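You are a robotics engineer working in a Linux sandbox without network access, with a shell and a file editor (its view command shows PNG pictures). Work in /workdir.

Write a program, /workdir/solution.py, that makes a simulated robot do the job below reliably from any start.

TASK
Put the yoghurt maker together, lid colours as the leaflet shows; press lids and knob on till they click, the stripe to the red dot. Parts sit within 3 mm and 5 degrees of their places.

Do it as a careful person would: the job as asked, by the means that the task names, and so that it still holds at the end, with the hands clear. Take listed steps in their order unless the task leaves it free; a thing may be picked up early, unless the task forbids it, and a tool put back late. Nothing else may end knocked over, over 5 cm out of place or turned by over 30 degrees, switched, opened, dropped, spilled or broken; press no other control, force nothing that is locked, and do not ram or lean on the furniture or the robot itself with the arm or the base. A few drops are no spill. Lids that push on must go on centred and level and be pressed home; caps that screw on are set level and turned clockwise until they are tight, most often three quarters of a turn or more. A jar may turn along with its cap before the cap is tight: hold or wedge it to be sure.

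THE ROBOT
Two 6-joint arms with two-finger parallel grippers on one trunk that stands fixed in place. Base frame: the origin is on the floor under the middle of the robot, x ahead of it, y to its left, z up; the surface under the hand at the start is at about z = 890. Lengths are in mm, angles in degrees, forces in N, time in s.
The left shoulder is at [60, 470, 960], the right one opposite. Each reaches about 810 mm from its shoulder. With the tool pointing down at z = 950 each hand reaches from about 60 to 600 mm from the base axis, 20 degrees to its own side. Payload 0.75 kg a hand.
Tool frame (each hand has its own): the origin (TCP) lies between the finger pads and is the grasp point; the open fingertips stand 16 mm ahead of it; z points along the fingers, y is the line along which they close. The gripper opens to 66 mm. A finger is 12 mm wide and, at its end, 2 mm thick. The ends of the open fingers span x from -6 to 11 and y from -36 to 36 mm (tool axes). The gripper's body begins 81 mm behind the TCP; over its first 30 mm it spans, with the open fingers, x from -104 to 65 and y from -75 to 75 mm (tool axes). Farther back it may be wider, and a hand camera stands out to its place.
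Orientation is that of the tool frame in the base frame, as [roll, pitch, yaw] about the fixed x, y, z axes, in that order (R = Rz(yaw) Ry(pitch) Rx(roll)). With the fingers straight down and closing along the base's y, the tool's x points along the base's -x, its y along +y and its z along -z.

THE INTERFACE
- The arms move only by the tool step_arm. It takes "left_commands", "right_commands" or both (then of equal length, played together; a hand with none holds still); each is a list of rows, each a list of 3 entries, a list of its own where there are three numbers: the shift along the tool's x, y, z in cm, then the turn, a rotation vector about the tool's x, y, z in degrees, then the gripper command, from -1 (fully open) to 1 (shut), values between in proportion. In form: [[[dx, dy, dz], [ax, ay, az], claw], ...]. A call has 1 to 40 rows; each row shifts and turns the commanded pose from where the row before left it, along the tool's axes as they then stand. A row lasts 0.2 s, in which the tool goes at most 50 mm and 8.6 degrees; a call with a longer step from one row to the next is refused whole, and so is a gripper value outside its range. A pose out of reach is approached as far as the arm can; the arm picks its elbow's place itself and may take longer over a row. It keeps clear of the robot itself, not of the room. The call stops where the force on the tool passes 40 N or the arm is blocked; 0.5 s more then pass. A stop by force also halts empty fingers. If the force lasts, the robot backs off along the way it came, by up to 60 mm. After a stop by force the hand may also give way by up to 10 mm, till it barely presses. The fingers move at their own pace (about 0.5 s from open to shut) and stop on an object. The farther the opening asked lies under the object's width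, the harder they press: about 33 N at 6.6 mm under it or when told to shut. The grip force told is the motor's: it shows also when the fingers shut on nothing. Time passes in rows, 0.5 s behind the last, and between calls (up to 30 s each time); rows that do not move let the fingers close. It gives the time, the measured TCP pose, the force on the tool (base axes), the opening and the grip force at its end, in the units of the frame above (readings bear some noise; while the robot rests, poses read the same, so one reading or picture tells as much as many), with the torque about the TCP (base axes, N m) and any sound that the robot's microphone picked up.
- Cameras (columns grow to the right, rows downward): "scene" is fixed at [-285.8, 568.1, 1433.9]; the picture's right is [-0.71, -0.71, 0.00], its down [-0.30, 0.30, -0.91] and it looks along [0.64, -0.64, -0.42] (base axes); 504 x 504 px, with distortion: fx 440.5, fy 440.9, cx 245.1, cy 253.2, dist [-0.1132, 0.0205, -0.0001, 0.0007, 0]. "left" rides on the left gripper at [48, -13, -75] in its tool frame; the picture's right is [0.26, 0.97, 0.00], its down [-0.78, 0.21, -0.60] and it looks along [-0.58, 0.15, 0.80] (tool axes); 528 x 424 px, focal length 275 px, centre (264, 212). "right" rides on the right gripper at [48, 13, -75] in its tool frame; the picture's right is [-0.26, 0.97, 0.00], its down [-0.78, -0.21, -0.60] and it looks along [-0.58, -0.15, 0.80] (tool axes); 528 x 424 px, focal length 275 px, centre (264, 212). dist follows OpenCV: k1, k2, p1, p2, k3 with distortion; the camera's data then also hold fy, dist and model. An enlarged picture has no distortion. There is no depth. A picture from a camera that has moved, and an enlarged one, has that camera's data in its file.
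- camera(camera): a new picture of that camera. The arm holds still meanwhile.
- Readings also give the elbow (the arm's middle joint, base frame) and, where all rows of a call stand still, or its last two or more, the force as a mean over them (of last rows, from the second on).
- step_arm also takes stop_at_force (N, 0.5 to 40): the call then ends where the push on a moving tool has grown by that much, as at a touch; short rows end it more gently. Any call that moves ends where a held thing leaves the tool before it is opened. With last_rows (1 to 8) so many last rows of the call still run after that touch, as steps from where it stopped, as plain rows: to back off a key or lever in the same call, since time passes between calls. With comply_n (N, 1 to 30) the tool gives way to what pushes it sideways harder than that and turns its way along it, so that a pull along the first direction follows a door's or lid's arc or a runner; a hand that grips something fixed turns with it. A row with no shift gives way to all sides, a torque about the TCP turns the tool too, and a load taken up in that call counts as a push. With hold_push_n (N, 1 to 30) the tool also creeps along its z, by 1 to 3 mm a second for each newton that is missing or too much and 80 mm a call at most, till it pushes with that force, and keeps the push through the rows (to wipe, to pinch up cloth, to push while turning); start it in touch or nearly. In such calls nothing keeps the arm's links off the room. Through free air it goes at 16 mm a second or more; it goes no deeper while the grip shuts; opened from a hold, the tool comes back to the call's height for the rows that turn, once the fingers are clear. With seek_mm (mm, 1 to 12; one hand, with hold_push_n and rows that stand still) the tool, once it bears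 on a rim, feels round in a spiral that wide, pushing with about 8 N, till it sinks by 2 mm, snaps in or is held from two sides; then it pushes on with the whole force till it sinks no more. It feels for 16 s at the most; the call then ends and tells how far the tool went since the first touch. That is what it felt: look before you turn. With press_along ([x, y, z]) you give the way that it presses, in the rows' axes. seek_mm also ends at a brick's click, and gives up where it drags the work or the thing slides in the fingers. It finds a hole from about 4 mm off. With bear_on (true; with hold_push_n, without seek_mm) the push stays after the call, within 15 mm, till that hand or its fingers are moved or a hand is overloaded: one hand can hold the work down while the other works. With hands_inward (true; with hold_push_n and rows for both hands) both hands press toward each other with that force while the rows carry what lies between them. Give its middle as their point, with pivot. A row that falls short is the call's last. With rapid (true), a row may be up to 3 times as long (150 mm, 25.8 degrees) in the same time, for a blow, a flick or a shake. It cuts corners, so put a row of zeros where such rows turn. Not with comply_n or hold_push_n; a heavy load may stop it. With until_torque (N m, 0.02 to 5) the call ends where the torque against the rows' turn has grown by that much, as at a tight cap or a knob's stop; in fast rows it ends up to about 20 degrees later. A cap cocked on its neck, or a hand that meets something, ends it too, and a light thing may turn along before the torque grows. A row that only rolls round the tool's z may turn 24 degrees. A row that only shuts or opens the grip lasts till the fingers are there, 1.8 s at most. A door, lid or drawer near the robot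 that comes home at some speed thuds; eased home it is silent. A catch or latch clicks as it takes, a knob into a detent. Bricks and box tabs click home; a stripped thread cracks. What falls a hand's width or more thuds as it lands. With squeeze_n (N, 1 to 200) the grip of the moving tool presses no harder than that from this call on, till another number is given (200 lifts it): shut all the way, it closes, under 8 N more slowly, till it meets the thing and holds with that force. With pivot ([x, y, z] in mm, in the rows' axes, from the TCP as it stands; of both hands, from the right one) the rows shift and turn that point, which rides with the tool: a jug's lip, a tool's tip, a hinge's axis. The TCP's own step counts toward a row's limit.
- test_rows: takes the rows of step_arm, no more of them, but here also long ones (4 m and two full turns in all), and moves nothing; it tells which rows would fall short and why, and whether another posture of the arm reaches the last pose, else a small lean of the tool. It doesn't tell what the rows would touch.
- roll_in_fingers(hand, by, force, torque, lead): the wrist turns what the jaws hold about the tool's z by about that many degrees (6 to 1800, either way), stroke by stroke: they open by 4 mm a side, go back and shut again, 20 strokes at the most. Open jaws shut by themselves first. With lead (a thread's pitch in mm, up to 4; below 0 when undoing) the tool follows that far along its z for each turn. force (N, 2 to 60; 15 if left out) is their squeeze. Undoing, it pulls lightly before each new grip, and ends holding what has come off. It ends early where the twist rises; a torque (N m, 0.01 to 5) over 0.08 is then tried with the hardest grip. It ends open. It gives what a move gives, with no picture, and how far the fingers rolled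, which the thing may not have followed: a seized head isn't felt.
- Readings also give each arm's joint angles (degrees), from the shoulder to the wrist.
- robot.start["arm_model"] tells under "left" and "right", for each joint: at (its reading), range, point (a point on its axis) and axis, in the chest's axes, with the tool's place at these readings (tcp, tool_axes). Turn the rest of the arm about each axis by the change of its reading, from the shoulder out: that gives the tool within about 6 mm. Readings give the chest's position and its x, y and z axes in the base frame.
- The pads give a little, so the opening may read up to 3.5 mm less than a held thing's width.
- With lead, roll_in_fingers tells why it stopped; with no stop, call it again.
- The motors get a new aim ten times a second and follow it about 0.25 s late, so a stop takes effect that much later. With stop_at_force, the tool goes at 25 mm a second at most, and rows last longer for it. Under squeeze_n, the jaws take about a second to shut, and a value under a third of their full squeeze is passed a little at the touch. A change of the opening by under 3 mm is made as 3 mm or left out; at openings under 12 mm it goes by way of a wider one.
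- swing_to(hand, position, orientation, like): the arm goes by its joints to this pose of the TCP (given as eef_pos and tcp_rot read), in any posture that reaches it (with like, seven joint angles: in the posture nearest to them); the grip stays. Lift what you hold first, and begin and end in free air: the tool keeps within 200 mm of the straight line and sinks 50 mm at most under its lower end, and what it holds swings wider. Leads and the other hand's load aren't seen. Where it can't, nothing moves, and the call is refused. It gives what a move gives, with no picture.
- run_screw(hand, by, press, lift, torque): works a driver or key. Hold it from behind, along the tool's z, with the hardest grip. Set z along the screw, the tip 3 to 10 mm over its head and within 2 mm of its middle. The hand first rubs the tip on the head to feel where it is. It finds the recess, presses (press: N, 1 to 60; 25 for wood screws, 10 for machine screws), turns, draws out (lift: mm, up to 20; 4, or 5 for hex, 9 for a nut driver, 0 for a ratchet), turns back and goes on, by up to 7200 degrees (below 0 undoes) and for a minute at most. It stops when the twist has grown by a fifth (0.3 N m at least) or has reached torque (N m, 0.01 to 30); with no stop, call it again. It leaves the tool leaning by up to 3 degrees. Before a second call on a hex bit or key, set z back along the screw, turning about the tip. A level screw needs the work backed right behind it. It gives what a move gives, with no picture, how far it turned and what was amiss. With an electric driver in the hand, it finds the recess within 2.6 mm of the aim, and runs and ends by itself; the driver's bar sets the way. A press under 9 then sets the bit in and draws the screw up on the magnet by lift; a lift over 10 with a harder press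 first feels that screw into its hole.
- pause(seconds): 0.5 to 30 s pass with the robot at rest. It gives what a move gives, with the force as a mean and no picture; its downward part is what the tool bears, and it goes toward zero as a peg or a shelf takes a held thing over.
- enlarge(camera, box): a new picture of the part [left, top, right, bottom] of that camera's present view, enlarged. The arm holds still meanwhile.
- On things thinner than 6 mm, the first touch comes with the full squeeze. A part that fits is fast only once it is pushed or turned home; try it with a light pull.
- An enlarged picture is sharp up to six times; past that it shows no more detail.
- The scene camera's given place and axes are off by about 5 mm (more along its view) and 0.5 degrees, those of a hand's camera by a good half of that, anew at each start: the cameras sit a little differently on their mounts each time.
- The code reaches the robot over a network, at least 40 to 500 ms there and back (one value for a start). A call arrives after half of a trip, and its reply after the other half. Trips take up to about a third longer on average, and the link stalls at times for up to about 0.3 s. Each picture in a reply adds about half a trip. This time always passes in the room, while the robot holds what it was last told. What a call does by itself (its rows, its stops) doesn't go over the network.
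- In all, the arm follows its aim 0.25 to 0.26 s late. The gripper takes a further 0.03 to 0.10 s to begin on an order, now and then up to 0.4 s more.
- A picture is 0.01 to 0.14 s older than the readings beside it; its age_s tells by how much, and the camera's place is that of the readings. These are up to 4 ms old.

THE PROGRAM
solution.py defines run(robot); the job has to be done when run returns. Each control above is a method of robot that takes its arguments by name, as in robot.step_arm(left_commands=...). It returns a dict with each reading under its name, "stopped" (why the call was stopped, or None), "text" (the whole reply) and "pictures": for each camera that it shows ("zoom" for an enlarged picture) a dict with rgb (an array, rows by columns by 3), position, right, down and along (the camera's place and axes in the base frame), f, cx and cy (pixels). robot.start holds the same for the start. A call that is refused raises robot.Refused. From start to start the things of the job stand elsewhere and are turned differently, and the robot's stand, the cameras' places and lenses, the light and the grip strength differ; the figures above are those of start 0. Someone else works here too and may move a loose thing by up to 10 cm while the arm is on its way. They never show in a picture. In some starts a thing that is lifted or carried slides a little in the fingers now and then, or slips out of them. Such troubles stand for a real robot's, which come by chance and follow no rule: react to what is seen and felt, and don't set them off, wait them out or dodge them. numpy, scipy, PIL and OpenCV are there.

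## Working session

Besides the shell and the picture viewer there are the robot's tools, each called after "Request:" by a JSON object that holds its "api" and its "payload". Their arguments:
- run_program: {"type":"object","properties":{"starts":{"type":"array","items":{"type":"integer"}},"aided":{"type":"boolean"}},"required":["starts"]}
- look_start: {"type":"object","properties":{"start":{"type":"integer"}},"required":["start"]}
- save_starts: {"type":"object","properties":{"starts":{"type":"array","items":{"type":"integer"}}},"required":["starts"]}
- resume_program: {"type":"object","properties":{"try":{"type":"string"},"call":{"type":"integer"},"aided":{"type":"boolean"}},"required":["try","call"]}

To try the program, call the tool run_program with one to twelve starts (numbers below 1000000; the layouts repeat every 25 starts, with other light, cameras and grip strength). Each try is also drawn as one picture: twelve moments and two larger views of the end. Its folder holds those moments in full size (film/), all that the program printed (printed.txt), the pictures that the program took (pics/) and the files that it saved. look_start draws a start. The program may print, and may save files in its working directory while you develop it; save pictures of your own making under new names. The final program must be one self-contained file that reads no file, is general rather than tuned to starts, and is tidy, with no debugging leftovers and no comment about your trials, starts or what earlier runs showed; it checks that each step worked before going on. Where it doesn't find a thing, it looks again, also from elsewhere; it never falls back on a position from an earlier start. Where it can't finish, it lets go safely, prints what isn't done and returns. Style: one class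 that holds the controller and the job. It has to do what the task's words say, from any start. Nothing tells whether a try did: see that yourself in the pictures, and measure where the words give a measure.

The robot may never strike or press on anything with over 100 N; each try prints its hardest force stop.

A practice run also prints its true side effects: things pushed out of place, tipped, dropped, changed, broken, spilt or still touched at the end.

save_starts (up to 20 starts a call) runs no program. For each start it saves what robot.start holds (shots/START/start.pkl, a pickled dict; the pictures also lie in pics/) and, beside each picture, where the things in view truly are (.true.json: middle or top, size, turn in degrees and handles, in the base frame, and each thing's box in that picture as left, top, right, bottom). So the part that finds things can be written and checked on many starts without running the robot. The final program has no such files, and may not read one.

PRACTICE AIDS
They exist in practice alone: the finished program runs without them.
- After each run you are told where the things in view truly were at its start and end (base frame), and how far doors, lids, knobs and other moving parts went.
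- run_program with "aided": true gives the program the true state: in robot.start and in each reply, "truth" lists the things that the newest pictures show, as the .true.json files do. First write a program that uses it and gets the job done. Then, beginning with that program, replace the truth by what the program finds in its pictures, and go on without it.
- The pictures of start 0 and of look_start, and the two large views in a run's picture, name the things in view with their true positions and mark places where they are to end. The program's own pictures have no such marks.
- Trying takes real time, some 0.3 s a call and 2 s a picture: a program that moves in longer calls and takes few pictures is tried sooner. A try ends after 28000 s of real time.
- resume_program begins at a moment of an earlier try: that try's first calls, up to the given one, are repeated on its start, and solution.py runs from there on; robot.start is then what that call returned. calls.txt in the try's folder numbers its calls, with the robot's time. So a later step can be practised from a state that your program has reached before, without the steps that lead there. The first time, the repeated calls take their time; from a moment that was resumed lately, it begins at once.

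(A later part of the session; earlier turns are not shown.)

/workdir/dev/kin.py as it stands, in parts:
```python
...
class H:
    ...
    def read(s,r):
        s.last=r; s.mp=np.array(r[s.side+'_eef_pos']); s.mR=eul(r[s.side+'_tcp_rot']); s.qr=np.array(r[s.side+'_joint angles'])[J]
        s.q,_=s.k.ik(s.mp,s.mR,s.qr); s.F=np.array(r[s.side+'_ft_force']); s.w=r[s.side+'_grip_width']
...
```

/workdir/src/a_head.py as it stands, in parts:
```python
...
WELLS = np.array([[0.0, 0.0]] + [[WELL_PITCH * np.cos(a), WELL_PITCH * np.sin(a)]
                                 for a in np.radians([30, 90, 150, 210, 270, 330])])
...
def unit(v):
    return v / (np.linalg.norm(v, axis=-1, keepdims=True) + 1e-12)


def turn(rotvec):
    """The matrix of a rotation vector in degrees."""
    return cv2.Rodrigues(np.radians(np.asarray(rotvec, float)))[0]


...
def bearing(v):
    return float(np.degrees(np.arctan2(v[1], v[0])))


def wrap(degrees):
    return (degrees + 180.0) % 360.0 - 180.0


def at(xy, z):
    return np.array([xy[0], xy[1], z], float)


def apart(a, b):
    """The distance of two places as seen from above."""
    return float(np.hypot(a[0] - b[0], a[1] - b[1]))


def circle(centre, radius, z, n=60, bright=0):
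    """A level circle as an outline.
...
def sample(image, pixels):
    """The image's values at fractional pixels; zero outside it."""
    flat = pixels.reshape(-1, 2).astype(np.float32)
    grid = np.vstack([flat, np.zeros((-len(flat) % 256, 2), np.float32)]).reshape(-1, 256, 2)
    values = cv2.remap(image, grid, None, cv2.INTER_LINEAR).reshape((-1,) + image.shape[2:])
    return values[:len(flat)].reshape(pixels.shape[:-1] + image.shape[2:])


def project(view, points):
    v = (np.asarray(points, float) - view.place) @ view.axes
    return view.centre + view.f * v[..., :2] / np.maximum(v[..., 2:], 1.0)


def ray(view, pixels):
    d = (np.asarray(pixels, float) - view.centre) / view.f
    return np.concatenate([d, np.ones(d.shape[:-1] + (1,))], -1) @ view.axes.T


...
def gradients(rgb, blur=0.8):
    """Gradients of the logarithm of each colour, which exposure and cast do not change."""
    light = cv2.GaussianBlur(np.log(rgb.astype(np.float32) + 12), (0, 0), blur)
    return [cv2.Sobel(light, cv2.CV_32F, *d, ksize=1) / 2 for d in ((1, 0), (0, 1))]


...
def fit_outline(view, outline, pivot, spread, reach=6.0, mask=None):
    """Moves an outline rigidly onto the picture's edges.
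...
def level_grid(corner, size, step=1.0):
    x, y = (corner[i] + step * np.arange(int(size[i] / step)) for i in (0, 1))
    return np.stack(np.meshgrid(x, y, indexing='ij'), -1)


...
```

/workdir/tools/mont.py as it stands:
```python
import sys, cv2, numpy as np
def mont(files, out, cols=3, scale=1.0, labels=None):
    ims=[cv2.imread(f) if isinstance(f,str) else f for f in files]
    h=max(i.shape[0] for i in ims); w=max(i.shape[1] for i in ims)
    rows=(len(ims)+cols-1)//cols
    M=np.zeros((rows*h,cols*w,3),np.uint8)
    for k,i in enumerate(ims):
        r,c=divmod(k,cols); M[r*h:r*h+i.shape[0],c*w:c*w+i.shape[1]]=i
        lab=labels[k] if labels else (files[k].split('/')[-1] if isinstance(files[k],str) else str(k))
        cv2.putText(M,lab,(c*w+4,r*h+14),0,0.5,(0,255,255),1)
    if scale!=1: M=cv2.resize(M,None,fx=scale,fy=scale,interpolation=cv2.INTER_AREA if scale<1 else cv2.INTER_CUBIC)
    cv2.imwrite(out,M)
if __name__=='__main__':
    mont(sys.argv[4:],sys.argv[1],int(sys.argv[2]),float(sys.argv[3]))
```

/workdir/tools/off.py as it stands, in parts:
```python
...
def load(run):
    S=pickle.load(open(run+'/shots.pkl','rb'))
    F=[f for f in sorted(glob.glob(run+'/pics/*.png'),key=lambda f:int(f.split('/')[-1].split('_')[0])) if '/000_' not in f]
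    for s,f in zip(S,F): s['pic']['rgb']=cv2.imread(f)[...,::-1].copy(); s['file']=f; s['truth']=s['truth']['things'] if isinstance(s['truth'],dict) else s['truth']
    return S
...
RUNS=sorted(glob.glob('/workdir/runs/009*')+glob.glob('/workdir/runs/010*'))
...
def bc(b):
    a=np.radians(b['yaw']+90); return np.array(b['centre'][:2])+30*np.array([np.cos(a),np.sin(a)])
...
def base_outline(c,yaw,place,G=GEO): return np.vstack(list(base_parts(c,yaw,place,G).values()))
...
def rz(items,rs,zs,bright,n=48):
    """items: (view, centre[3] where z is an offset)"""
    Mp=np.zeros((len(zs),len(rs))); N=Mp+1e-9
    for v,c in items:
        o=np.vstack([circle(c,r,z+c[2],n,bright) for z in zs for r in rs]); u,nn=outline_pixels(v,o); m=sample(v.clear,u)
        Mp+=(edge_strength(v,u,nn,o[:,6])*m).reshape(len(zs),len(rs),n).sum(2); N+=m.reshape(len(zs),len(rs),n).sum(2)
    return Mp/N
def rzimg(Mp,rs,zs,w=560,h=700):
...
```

View /workdir/view/a.png

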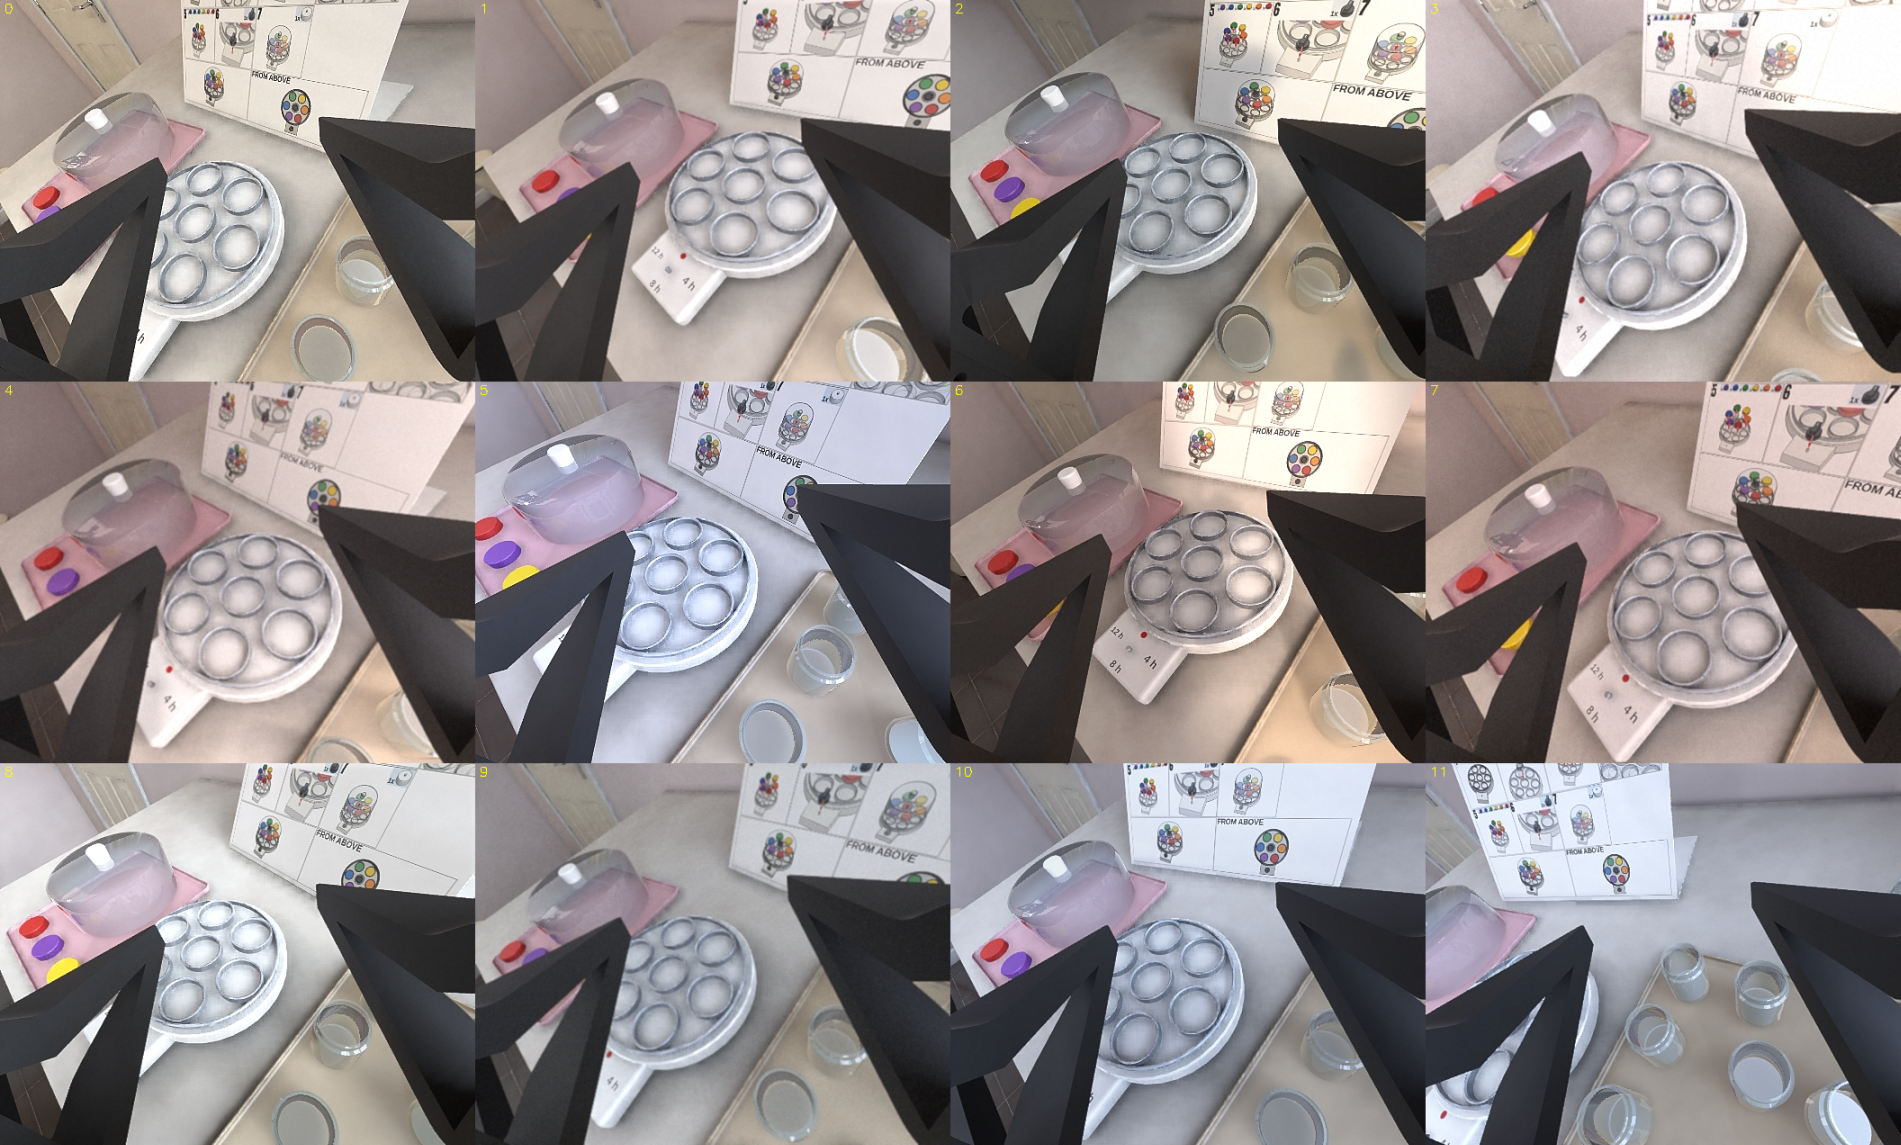

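```bash
cd /workdir; cat > src/b_find.py <<'E'


def hue_and_saturation(rgb):
    hsv = cv2.cvtColor(np.atleast_2d(rgb).astype(np.float32).reshape(-1, 1, 3), cv2.COLOR_RGB2HSV)
    return hsv[..., 0].reshape(rgb.shape[:-1]), hsv[..., 1].reshape(rgb.shape[:-1])


def nearest_hue(hue):
    """The index in HUES of the colour that each hue is nearest to."""
    return np.abs(wrap(np.asarray(hue)[..., None] - np.array(list(HUES.values())))).argmin(-1)


def peaks(field, least, spacing):
    """The places of a field's local maxima, highest first."""
    highest = cv2.dilate(field, np.ones((2 * spacing + 1,) * 2))
    return sorted(map(tuple, np.argwhere((field == highest) & (field > least))), key=lambda i: -field[i])


def read_plan(rgb):
    """The lids' colours in the order of WELLS, from the leaflet's drawing from above, or None."""
    smooth = cv2.GaussianBlur(rgb.astype(np.float32), (0, 0), 1.0)
    paper = cv2.blur(cv2.dilate(smooth, np.ones((45, 45))), (15, 15))
    ink = smooth / (paper + 1)
    hue, saturation = hue_and_saturation(ink)
    vivid = ((saturation > 0.3) & (ink.max(-1) - ink.min(-1) > 0.17)).astype(np.uint8)
    spots = []
    for colour in range(len(HUES)):
        _, _, stats, centres = cv2.connectedComponentsWithStats(vivid * (nearest_hue(hue) == colour), connectivity=4)
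        area, box = stats[:, 4], stats[:, 2] * stats[:, 3]
        spots.append(centres[(area >= 9) & (area < 600) & (area > 0.55 * box)])
    if not all(len(s) for s in spots):
        return None
    corners = np.c_[WELLS[1:] * [1, -1], np.ones(6)]
    largest, plan = 0, None
    for first in spots[0]:
        ring = np.array([s[np.linalg.norm(s - first, axis=1).argmin()] for s in spots])
        order = np.argsort(np.arctan2(*(ring - ring.mean(0)).T))
        readings = []
        for colours in (np.roll(order, step) for step in range(6)):
            mapping = np.linalg.lstsq(corners, ring[colours], rcond=None)[0]
            size = np.sqrt(abs(np.linalg.det(mapping[:2])))
            miss = np.abs(corners @ mapping - ring[colours]).max() / (size + 1e-6)
            centre, knob = sample(ink.max(-1), np.array([[0, 0, 1], [SHAFT[0], 0, 1]]) @ mapping)
            if miss < 8 and centre < 0.55:
                readings.append((knob, size, colours))
        readings.sort(key=lambda reading: reading[0])
        if len(readings) == 6 and readings[0][0] < 0.6 < 0.85 * readings[1][0] and readings[0][1] > largest:
            _, largest, colours = readings[0]
            plan = ('black',) + tuple(list(HUES)[c] for c in colours)
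    return plan
E
cat > tools/u7.py <<'E'
exec(open('/workdir/tools/off.py').read())
HUES={'red':0,'orange':24,'yellow':52,'green':135,'blue':218,'purple':272}; SHAFT=np.array([-140,0,920.])
exec(open('/workdir/src/b_find.py').read())
V=pickle.load(open('view/V.pkl','rb'))
for run in RUNS:
    vs=[v for v in V if v.run==run and v.tag=='leaflet']
    print(run[-7:],[(lambda p:p and ''.join(c[0] for c in p))(read_plan(v.rgb)) for v in vs])
print([read_plan(v.rgb) for v in V if v.tag!='leaflet' and read_plan(v.rgb)])
from collections import defaultdict
D=defaultdict(list)
for v in V:
    if v.tag not in('survey','start'): continue
    for t in v.truth:
        if 'lid' not in t['name']: continue
        c=at(t['centre'],907)
        if apart(c,v.place)/(v.place[2]-907)>1.0: continue
        u=project(v,np.vstack([circle(c,r,907,12)[:,:3] for r in (5,10,15)]))
        if sample(v.clear,u).mean()<1: continue
        rgb=np.median(sample(v.rgb.astype(np.float32),u),0); h,s=hue_and_saturation(rgb[None])
        ring=project(v,circle(c,36,894,24)[:,:3]); bg=np.median(sample(v.rgb.astype(np.float32),ring)[sample(v.clear,ring)>.5],0)
        D[t['name']].append((wrap(h[0]-HUES.get(t['name'].split()[0],0)),s[0],rgb.max(),rgb.max()-rgb.min(),rgb.max()/bg.max()))
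for k,d in D.items(): print(k,len(d),*[np.percentile(np.array(d)[:,i],[0,5,50,95,100]).round(2) for i in range(5)])
E
python3 tools/u7.py
```

```text
_start1 [None, 'bgbproy', None]
start10 [None, None, 'bgbproy']
_start5 [None, None, 'bgbproy']
_start8 [None, None, 'bgbproy']
start11 [None, None, None]
start12 []
start14 [None, None, 'bgbproy']
start16 [None, 'bgbproy', None]
start17 [None, None, None]
start18 [None, None, 'bgbproy']
_start2 [None, None, 'bgbproy']
_start7 [None, 'bgbproy', 'bgbproy']
[('black', 'green', 'blue', 'purple', 'red', 'orange', 'yellow'), ('black', 'green', 'blue', 'purple', 'red', 'orange', 'yellow'), ('black', 'green', 'blue', 'purple', 'red', 'orange', 'yellow')]
orange jar lid 53 [-4.47 -1.92  2.96  8.17 10.33] [0.4  0.44 0.73 0.83 0.86] [177.66 191.48 251.34 254.95 255.  ] [ 99.77 111.64 177.9  201.94 204.99] [1.01 1.06 1.24 1.37 1.49]
green jar lid 41 [-14.02 -12.94  -1.26  14.59  19.61] [0.2  0.28 0.45 0.53 0.54] [115.58 120.03 163.69 198.83 215.4 ] [38.12 53.12 63.59 85.56 93.68] [0.86 0.89 0.98 1.08 1.09]
blue jar lid 38 [-0.15 -0.13  2.12  3.98  4.85] [0.48 0.55 0.68 0.76 0.77] [147.63 157.4  197.9  247.82 254.97] [ 91.22 106.55 128.41 180.52 194.94] [1.02 1.06 1.27 1.51 1.55]
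black jar lid 52 [-139.19 -136.29 -104.92  -25.22    2.92] [0.04 0.05 0.08 0.23 0.24] [ 52.52  56.24  73.41 123.43 219.42] [ 3.11  3.36  6.32 18.53 49.35] [0.29 0.31 0.41 0.58 0.91]
red jar lid 33 [-3.19 -2.12  0.67  2.49  3.89] [0.57 0.63 0.7  0.75 0.75] [135.67 154.02 189.34 223.28 232.  ] [ 94.26 105.12 129.12 157.17 171.88] [0.96 0.97 1.02 1.09 1.12]
yellow jar lid 49 [-8.61 -7.02 -2.3   7.47 14.19] [0.25 0.39 0.73 0.82 0.86] [201.   204.81 235.29 254.74 254.92] [ 64.17  90.12 164.68 192.91 201.78] [1.13 1.2  1.3  1.38 1.39]
purple jar lid 47 [-10.59  -9.2   -1.96   9.89  27.67] [0.37 0.4  0.53 0.57 0.59] [107.67 136.15 174.42 226.44 238.36] [ 40.    65.8   87.15 123.37 134.56] [0.68 0.85 0.98 1.06 1.1 ]
```

```bash
cd /workdir; cat > tools/u8.py <<'E'
exec(open('/workdir/tools/off.py').read())
V=pickle.load(open('view/V.pkl','rb'))
ims=[]
for run in RUNS:
    vs=[v for v in V if v.run==run and v.tag=='leaflet']
    if vs: ims.append(vs[2].rgb[:220,50:450,::-1]); 
mont(ims,'view/a.png',3,1.5)
E
python3 tools/u8.py
```

```text
(no output)
```

View /workdir/view/a.png

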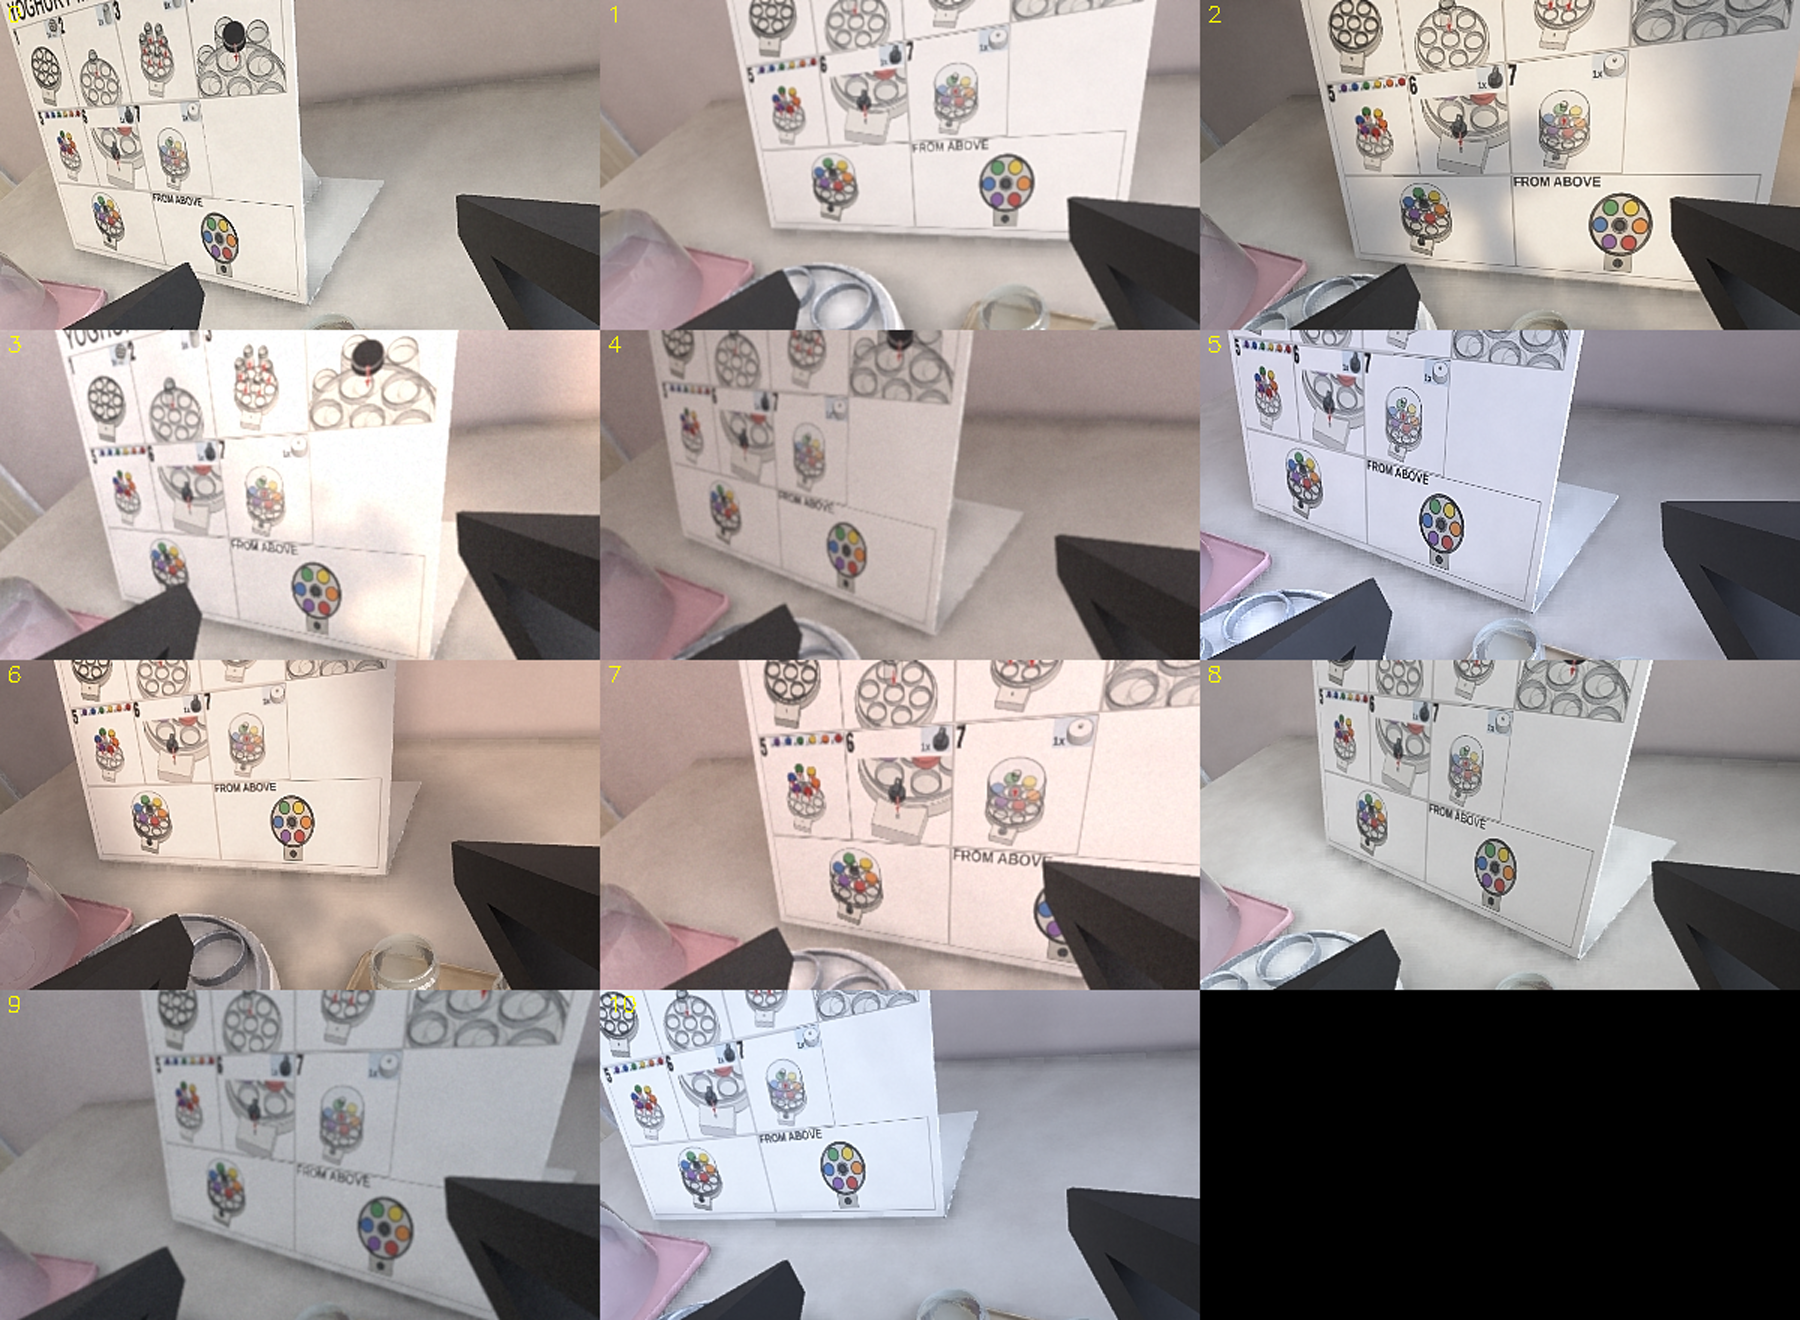

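```bash
cd /workdir; cat > tools/u9.py <<'E'
exec(open('/workdir/tools/off.py').read())
V=pickle.load(open('view/V.pkl','rb'))
L=[];Hd=[];K=[];ims=[]
KN={'t1':(465,-300),'10':(517,-349),'t8':(477,-331),'11':(455,-347),'14':(476,-324),'17':(456,-403),'18':(450,-313),'t2':(468,-278),'t7':(447,-303)}
for v in V:
    if v.tag not in('survey','cover','start','jar'): continue
    v.gradients=gradients(v.rgb)
    for t in v.truth:
        c=at(t['centre'],t['foot_top_z'][1])
        if np.linalg.norm(c-v.place)>330: continue
        if 'lid' in t['name']:
            f=fit_outline(v,circle(c,25.7,906.5),c,[3,3,.1,.01,.01,.01],reach=6)
            if f.seen>.95 and f.score>.6: L.append((v,c+f.shift))
        if 'cover' in t['name']:
            f=fit_outline(v,circle(c,12,1002.5,40,-1),c,[3,3,.1,.01,.01,.01],reach=12)
            if f.seen>.95 and f.score>.4: Hd.append((v,c+f.shift)); print(v.run[-7:],v.tag,f.shift.round(1),round(f.score,2),(c-v.place).round())
    if v.run[-2:] in KN and v.side=='right':
        c=at(KN[v.run[-2:]],905); f=fit_outline(v,circle(c,17,904,40),c,[3,3,.1,.01,.01,.01],reach=6)
        if f.seen>.95 and f.score>.45:
            K.append((v,c+f.shift)); u=project(v,c).astype(int)
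            if min(u)>45 and len(ims)<24: ims.append(cv2.resize(v.rgb[u[1]-45:u[1]+45,u[0]-45:u[0]+45,::-1],(270,270),interpolation=cv2.INTER_CUBIC))
print(len(L),len(Hd),len(K))
o=[]
for it,rs,zs,b in ((L[::3],np.arange(22,29,.1),np.arange(-18,6,.5),0),(Hd,np.arange(8,16,.1),np.arange(-25,6,.5),-1),(K,np.arange(13,21,.1),np.arange(-14,14,.5),0)):
    o.append(rzimg(rz(it,rs,zs,b,32),rs,zs,560,500))
cv2.imwrite('view/a.png',np.hstack(o)); mont(ims,'view/b.png',6,1)
E
python3 tools/u9.py
```

```text
258 0 51<string>:95: RuntimeWarning: invalid value encountered in divide
<string>:95: RuntimeWarning: invalid value encountered in cast
```

View /workdir/view/a.png

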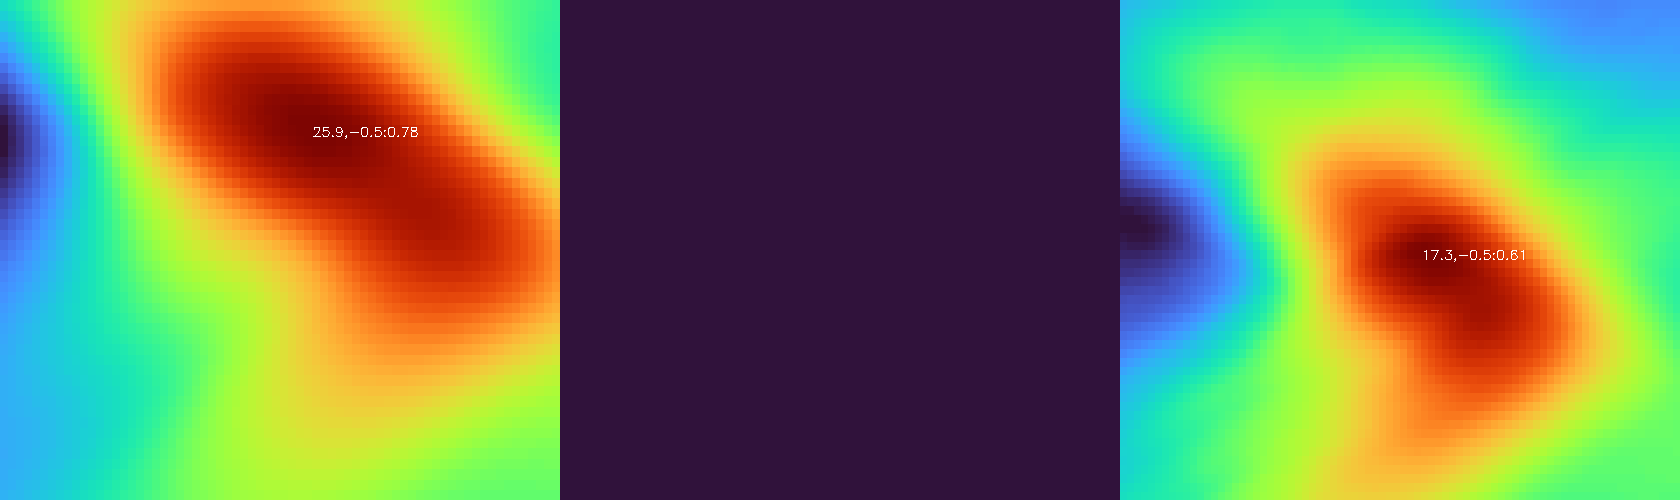

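View /workdir/view/b.png

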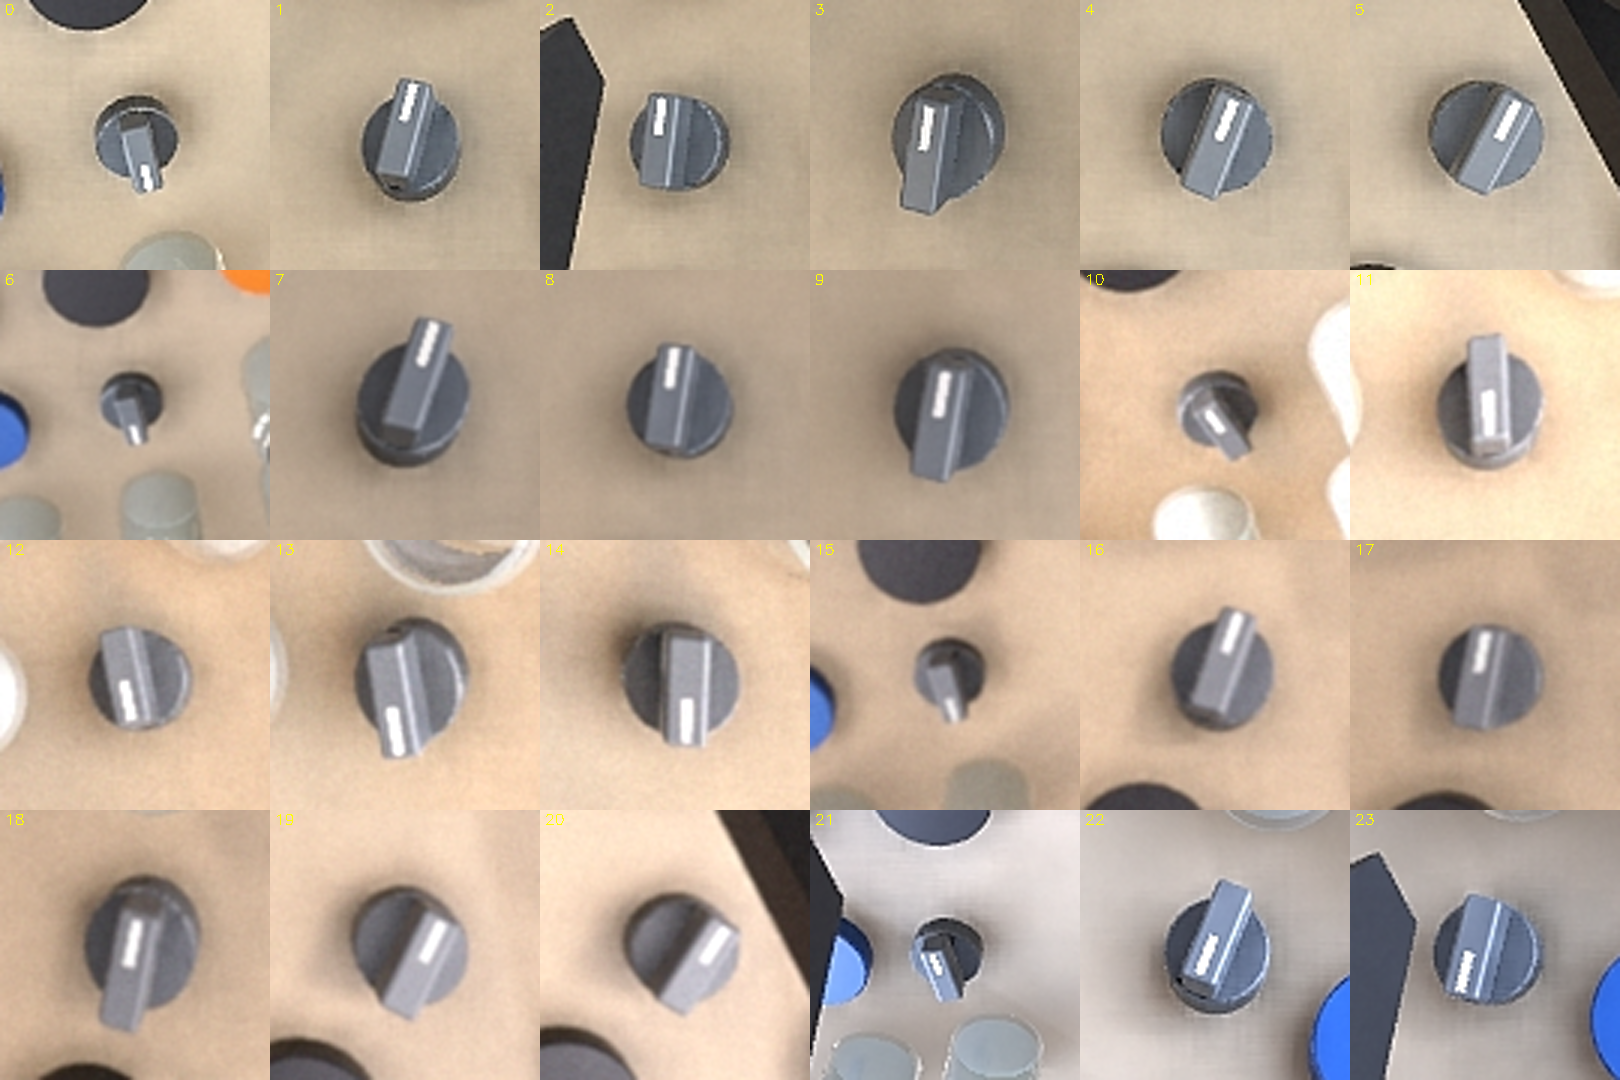

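```bash
cd /workdir; cat > tools/u10.py <<'E'
exec(open('/workdir/tools/off.py').read())
V=pickle.load(open('view/V.pkl','rb'))
Hd=[];ims=[];K=[]
KN={'t1':(465,-300),'10':(517,-349),'t8':(477,-331),'11':(455,-347),'14':(476,-324),'17':(456,-403),'18':(450,-313),'t2':(468,-278),'t7':(447,-303)}
def top(v,c,z,yaw=0,half=24,step=.2):
    g=level_grid((-half,-half),(2*half,2*half),step)@turn([0,0,yaw])[:2,:2].T+c[:2]
    return sample(v.rgb,project(v,np.dstack([g,np.full(g.shape[:2],z)])))[::-1,::-1,::-1].copy()
for v in V:
    v.gradients=gradients(v.rgb)
    for t in v.truth:
        c=at(t['centre'],t['foot_top_z'][1])
        if 'cover' in t['name'] and v.side=='left':
            f=fit_outline(v,circle(c,9.5,1002.5,40,-1),c,[3,3,.1,.01,.01,.01],reach=12)
            if f.seen>.95 and np.linalg.norm(c-v.place)<300:
                Hd.append((v,c+f.shift)); print(v.run[-7:],v.tag,f.shift.round(1),round(f.score,2),(c-v.place).round())
                if len(ims)<14: ims.append(top(v,c,1003))
    if v.run[-2:] in KN and v.side=='right' and v.tag in('survey','jar'):
        c=at(KN[v.run[-2:]],905); f=fit_outline(v,circle(c,17.2,904.5,40),c,[3,3,.1,.01,.01,.01],reach=6)
        if f.seen>.95 and f.score>.45: K.append((v,c+f.shift))
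for z in (915,916,917,918,919,920,921):
    acc=[]
    for v,c in K:
        im=top(v,c,z).astype(np.float32).mean(-1); g=level_grid((-24,-24),(48,48),.2)[::-1,::-1]
        b=cv2.GaussianBlur(im,(0,0),4)-cv2.GaussianBlur(im,(0,0),14); b[np.linalg.norm(g,axis=2)>12]=0
        w=np.maximum(b-0.6*b.max(),0); p=(w[...,None]*g).sum((0,1))/w.sum()
        im=top(v,c,z,bearing(p)).astype(np.float32); acc.append(im/im.mean()*110)
    ims.append(np.clip(np.mean(acc,0),0,255).astype(np.uint8))
mont(ims,'view/b.png',7,1)
rs,zs=np.arange(6,16,.1),np.arange(-25,6,.5)
cv2.imwrite('view/a.png',rzimg(rz(Hd,rs,zs,-1,32),rs,zs,560,400))
E
python3 tools/u10.py | tail -22
```

```text
start10 survey [ 1.6  2.4 -0. ] 0.25 [  69.  -92. -187.]
start10 survey [2.7 5.6 0. ] 0.22 [ 103.   22. -188.]
start10 cover [-0.6 -7.   0. ] 0.22 [  -2.  -21. -141.]
_start5 survey [-0.4  4.3  0. ] 0.27 [  34.  -18. -189.]
_start5 cover [-0.   5.8  0. ] 0.24 [   2.  -16. -145.]
_start8 survey [ 0.5  4.8 -0. ] 0.26 [  33.  -67. -187.]
_start8 cover [-0.2  5.4  0. ] 0.23 [   5.  -14. -146.]
start11 survey [ 1.3  3.5 -0. ] 0.28 [  34.  -73. -188.]
start11 cover [1.3 4.4 0. ] 0.22 [   9.  -15. -145.]
start14 survey [0.3 5.6 0. ] 0.24 [  39.  -29. -180.]
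start14 cover [1.6 6.5 0. ] 0.22 [   4.   -8. -138.]
start16 survey [-3.8 -3.   0. ] 0.25 [  65.  -78. -185.]
start16 cover [-5.5 -2.5  0. ] 0.24 [  -0.  -13. -144.]
start17 survey [ 0.8  4.6 -0. ] 0.26 [  28. -122. -191.]
start17 survey [ 5.2 -5.3  0. ] 0.23 [  64.  -12. -196.]
start17 cover [2.4 5.9 0. ] 0.22 [  -4.  -20. -150.]
start18 survey [ 0.4  6.2 -0. ] 0.25 [  33.  -38. -189.]
start18 cover [0.2 5.7 0. ] 0.24 [   3.  -27. -149.]
_start2 survey [1.5 0.5 0. ] 0.23 [  30.  -18. -187.]
_start2 cover [1.6 1.9 0. ] 0.2 [   2.  -21. -148.]
_start7 survey [0.7 2.8 0. ] 0.24 [  25.  -35. -196.]
_start7 cover [0.4 3.  0. ] 0.23 [   8.  -28. -153.]
```

View /workdir/view/b.png

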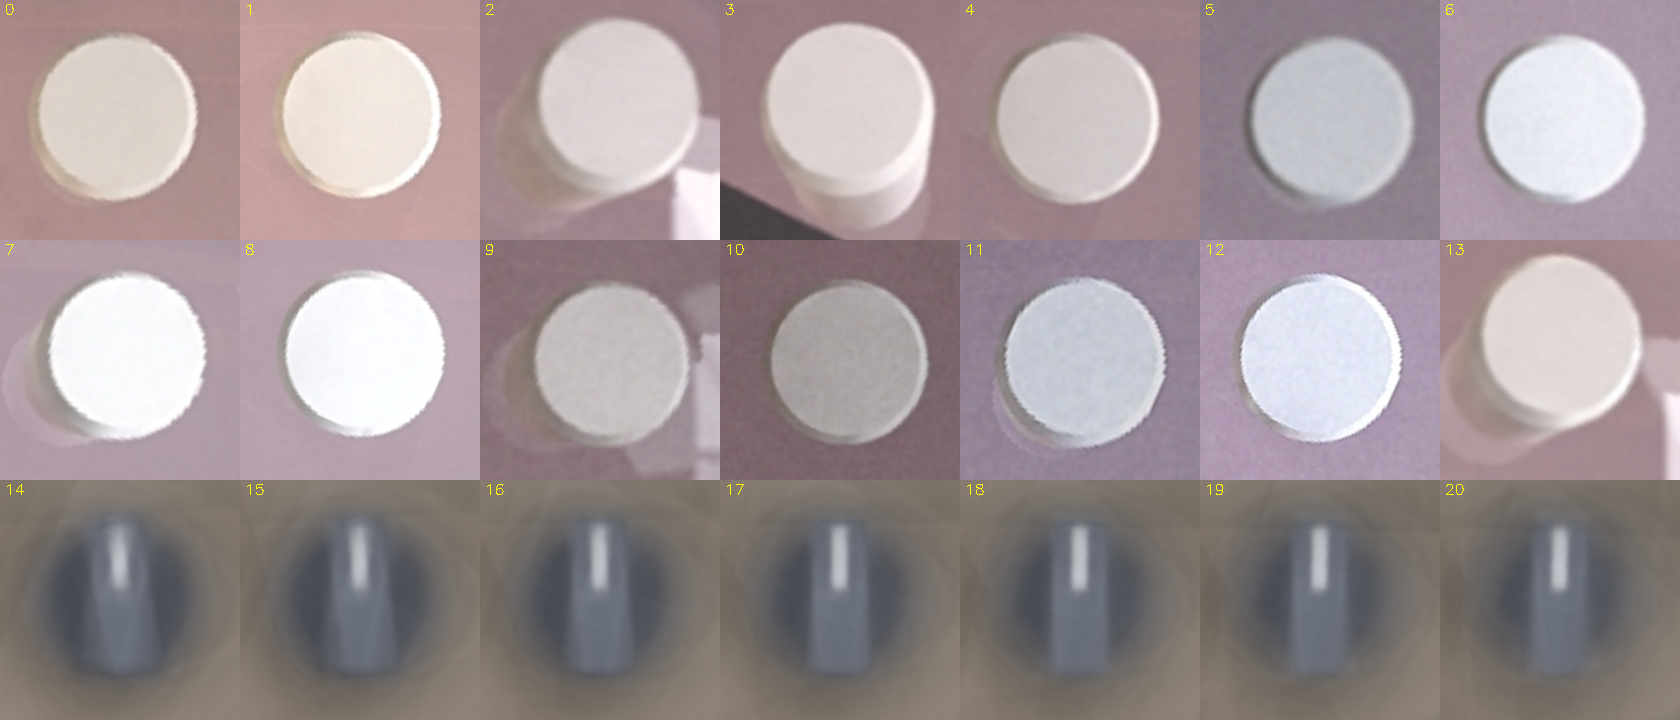

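```bash
cd /workdir; cat > tools/u11.py <<'E'
exec(open('/workdir/tools/off.py').read())
V=pickle.load(open('view/V.pkl','rb'))
B=[];Hd=[]
for v in V:
    v.gradients=gradients(v.rgb)
    for t in v.truth:
        c=at(t['centre'],t['foot_top_z'][1])
        if 'cover' in t['name'] and v.side=='left':
            f=fit_outline(v,circle(c,16.3,1002.5,40,-1),c,[3,3,.1,.01,.01,.01],reach=12)
            if f.seen>.95 and np.linalg.norm(c-v.place)<300: Hd.append((v,c+f.shift)); print(round(f.score,2),end=' ')
        if 'base' in t['name'] and v.tag in ('base','survey'):
            C=at(bc(t),936); yaw=t['yaw']+90
            S=C+turn([0,0,yaw])@[-135,0,-16]
            if sample(v.clear,project(v,circle(S,14,920,12)[:,:3])).mean()<1: continue
            f=fit_outline(v,base_outline(C,yaw,v.place),C,[5,5,5,2,2,2],reach=6)
            if f.score>.5 and f.seen>.4:
                # express the view in the base's frame
                Z=f.turn@turn([0,0,yaw]); w=Record(**vars(v)); w.place=Z.T@(v.place-C-f.shift)+[0,0,936]; w.axes=Z.T@v.axes; B.append(w)
print(len(B))
pickle.dump(B,open('view/B.pkl','wb'))
ims=[]
g=level_grid((-185,-55),(90,110),.25)
for z in (916,918,920,922,926,928,930,932):
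    acc=0;n=1e-6
    for v in B:
        u=project(v,np.dstack([g,np.full(g.shape[:2],z)])); m=sample(v.clear,u)[...,None]; im=sample(v.rgb.astype(np.float32),u)
        acc=acc+m*im/np.median(im[m[...,0]>.5],0)*170; n=n+m
    im=np.clip(acc/n,0,255).astype(np.uint8)[::-1,::-1,::-1].copy(); cv2.putText(im,str(z),(380,20),0,.6,(255,0,0),1); ims.append(im)
mont(ims,'view/b.png',4,1)
rs,zs=np.arange(12,20,.1),np.arange(-35,6,.5)
o=[rzimg(rz(Hd,rs,zs,-1,32),rs,zs,500,400)]
# dot by triangulation
A=[];b=[]
for v in B:
    u0=project(v,[-120,0,920]); y,x=np.mgrid[:424,:528]; f=v.rgb.astype(float); red=np.maximum(f[...,0]/(f[...,1]+10)-1.5,0)*(np.hypot(x-u0[0],y-u0[1])<14)
    if red.sum()<3: continue
    d=unit(ray(v,[(red*x).sum()/red.sum(),(red*y).sum()/red.sum()])); P=np.eye(3)-np.outer(d,d); A.append(P); b.append(P@v.place)
p=np.linalg.lstsq(np.vstack(A),np.hstack(b),rcond=None)[0]; print('dot',p,np.std(np.vstack(A)@p-np.hstack(b)))
best=[]
for x in np.arange(-144,-131,.5):
    M=rz([(v,np.array([x,0,920.])) for v in B],np.arange(2,5,.25),np.arange(-2,14,1.),0,20); i=np.unravel_index(M.argmax(),M.shape); print(x,2+.25*i[0+1],i[0]-2,M.max().round(2),end=' | ')
cv2.imwrite('view/a.png',np.hstack(o))
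E
python3 tools/u11.py
```

```text
0.72 0.69 0.69 0.76 0.78 0.77 0.73 0.73 0.67 0.73 0.74 0.72 0.7 0.77 0.48 0.78 0.71 0.63 0.75 0.76 0.73 0.72 61
dot [-119.10311371    0.43965465  921.08565301] 0.13260542092588665
-144.0 3.25 -2 0.48 | -143.5 2.75 -2 0.55 | -143.0 3.0 -1 0.6 | -142.5 3.0 0 0.63 | -142.0 2.75 0 0.65 | -141.5 2.75 1 0.65 | -141.0 2.75 1 0.62 | -140.5 2.75 2 0.57 | -140.0 2.5 3 0.48 | -139.5 2.25 4 0.39 | -139.0 2.0 5 0.32 | -138.5 2.0 6 0.26 | -138.0 2.75 7 0.22 | -137.5 2.75 7 0.21 | -137.0 2.75 8 0.2 | -136.5 2.0 9 0.21 | -136.0 2.0 10 0.21 | -135.5 2.0 10 0.2 | -135.0 2.0 12 0.19 | -134.5 2.0 12 0.18 | -134.0 2.0 13 0.16 | -133.5 2.75 13 0.15 | -133.0 3.5 13 0.14 | -132.5 3.5 13 0.13 | -132.0 4.0 13 0.11 | -131.5 4.5 13 0.1 | 
```

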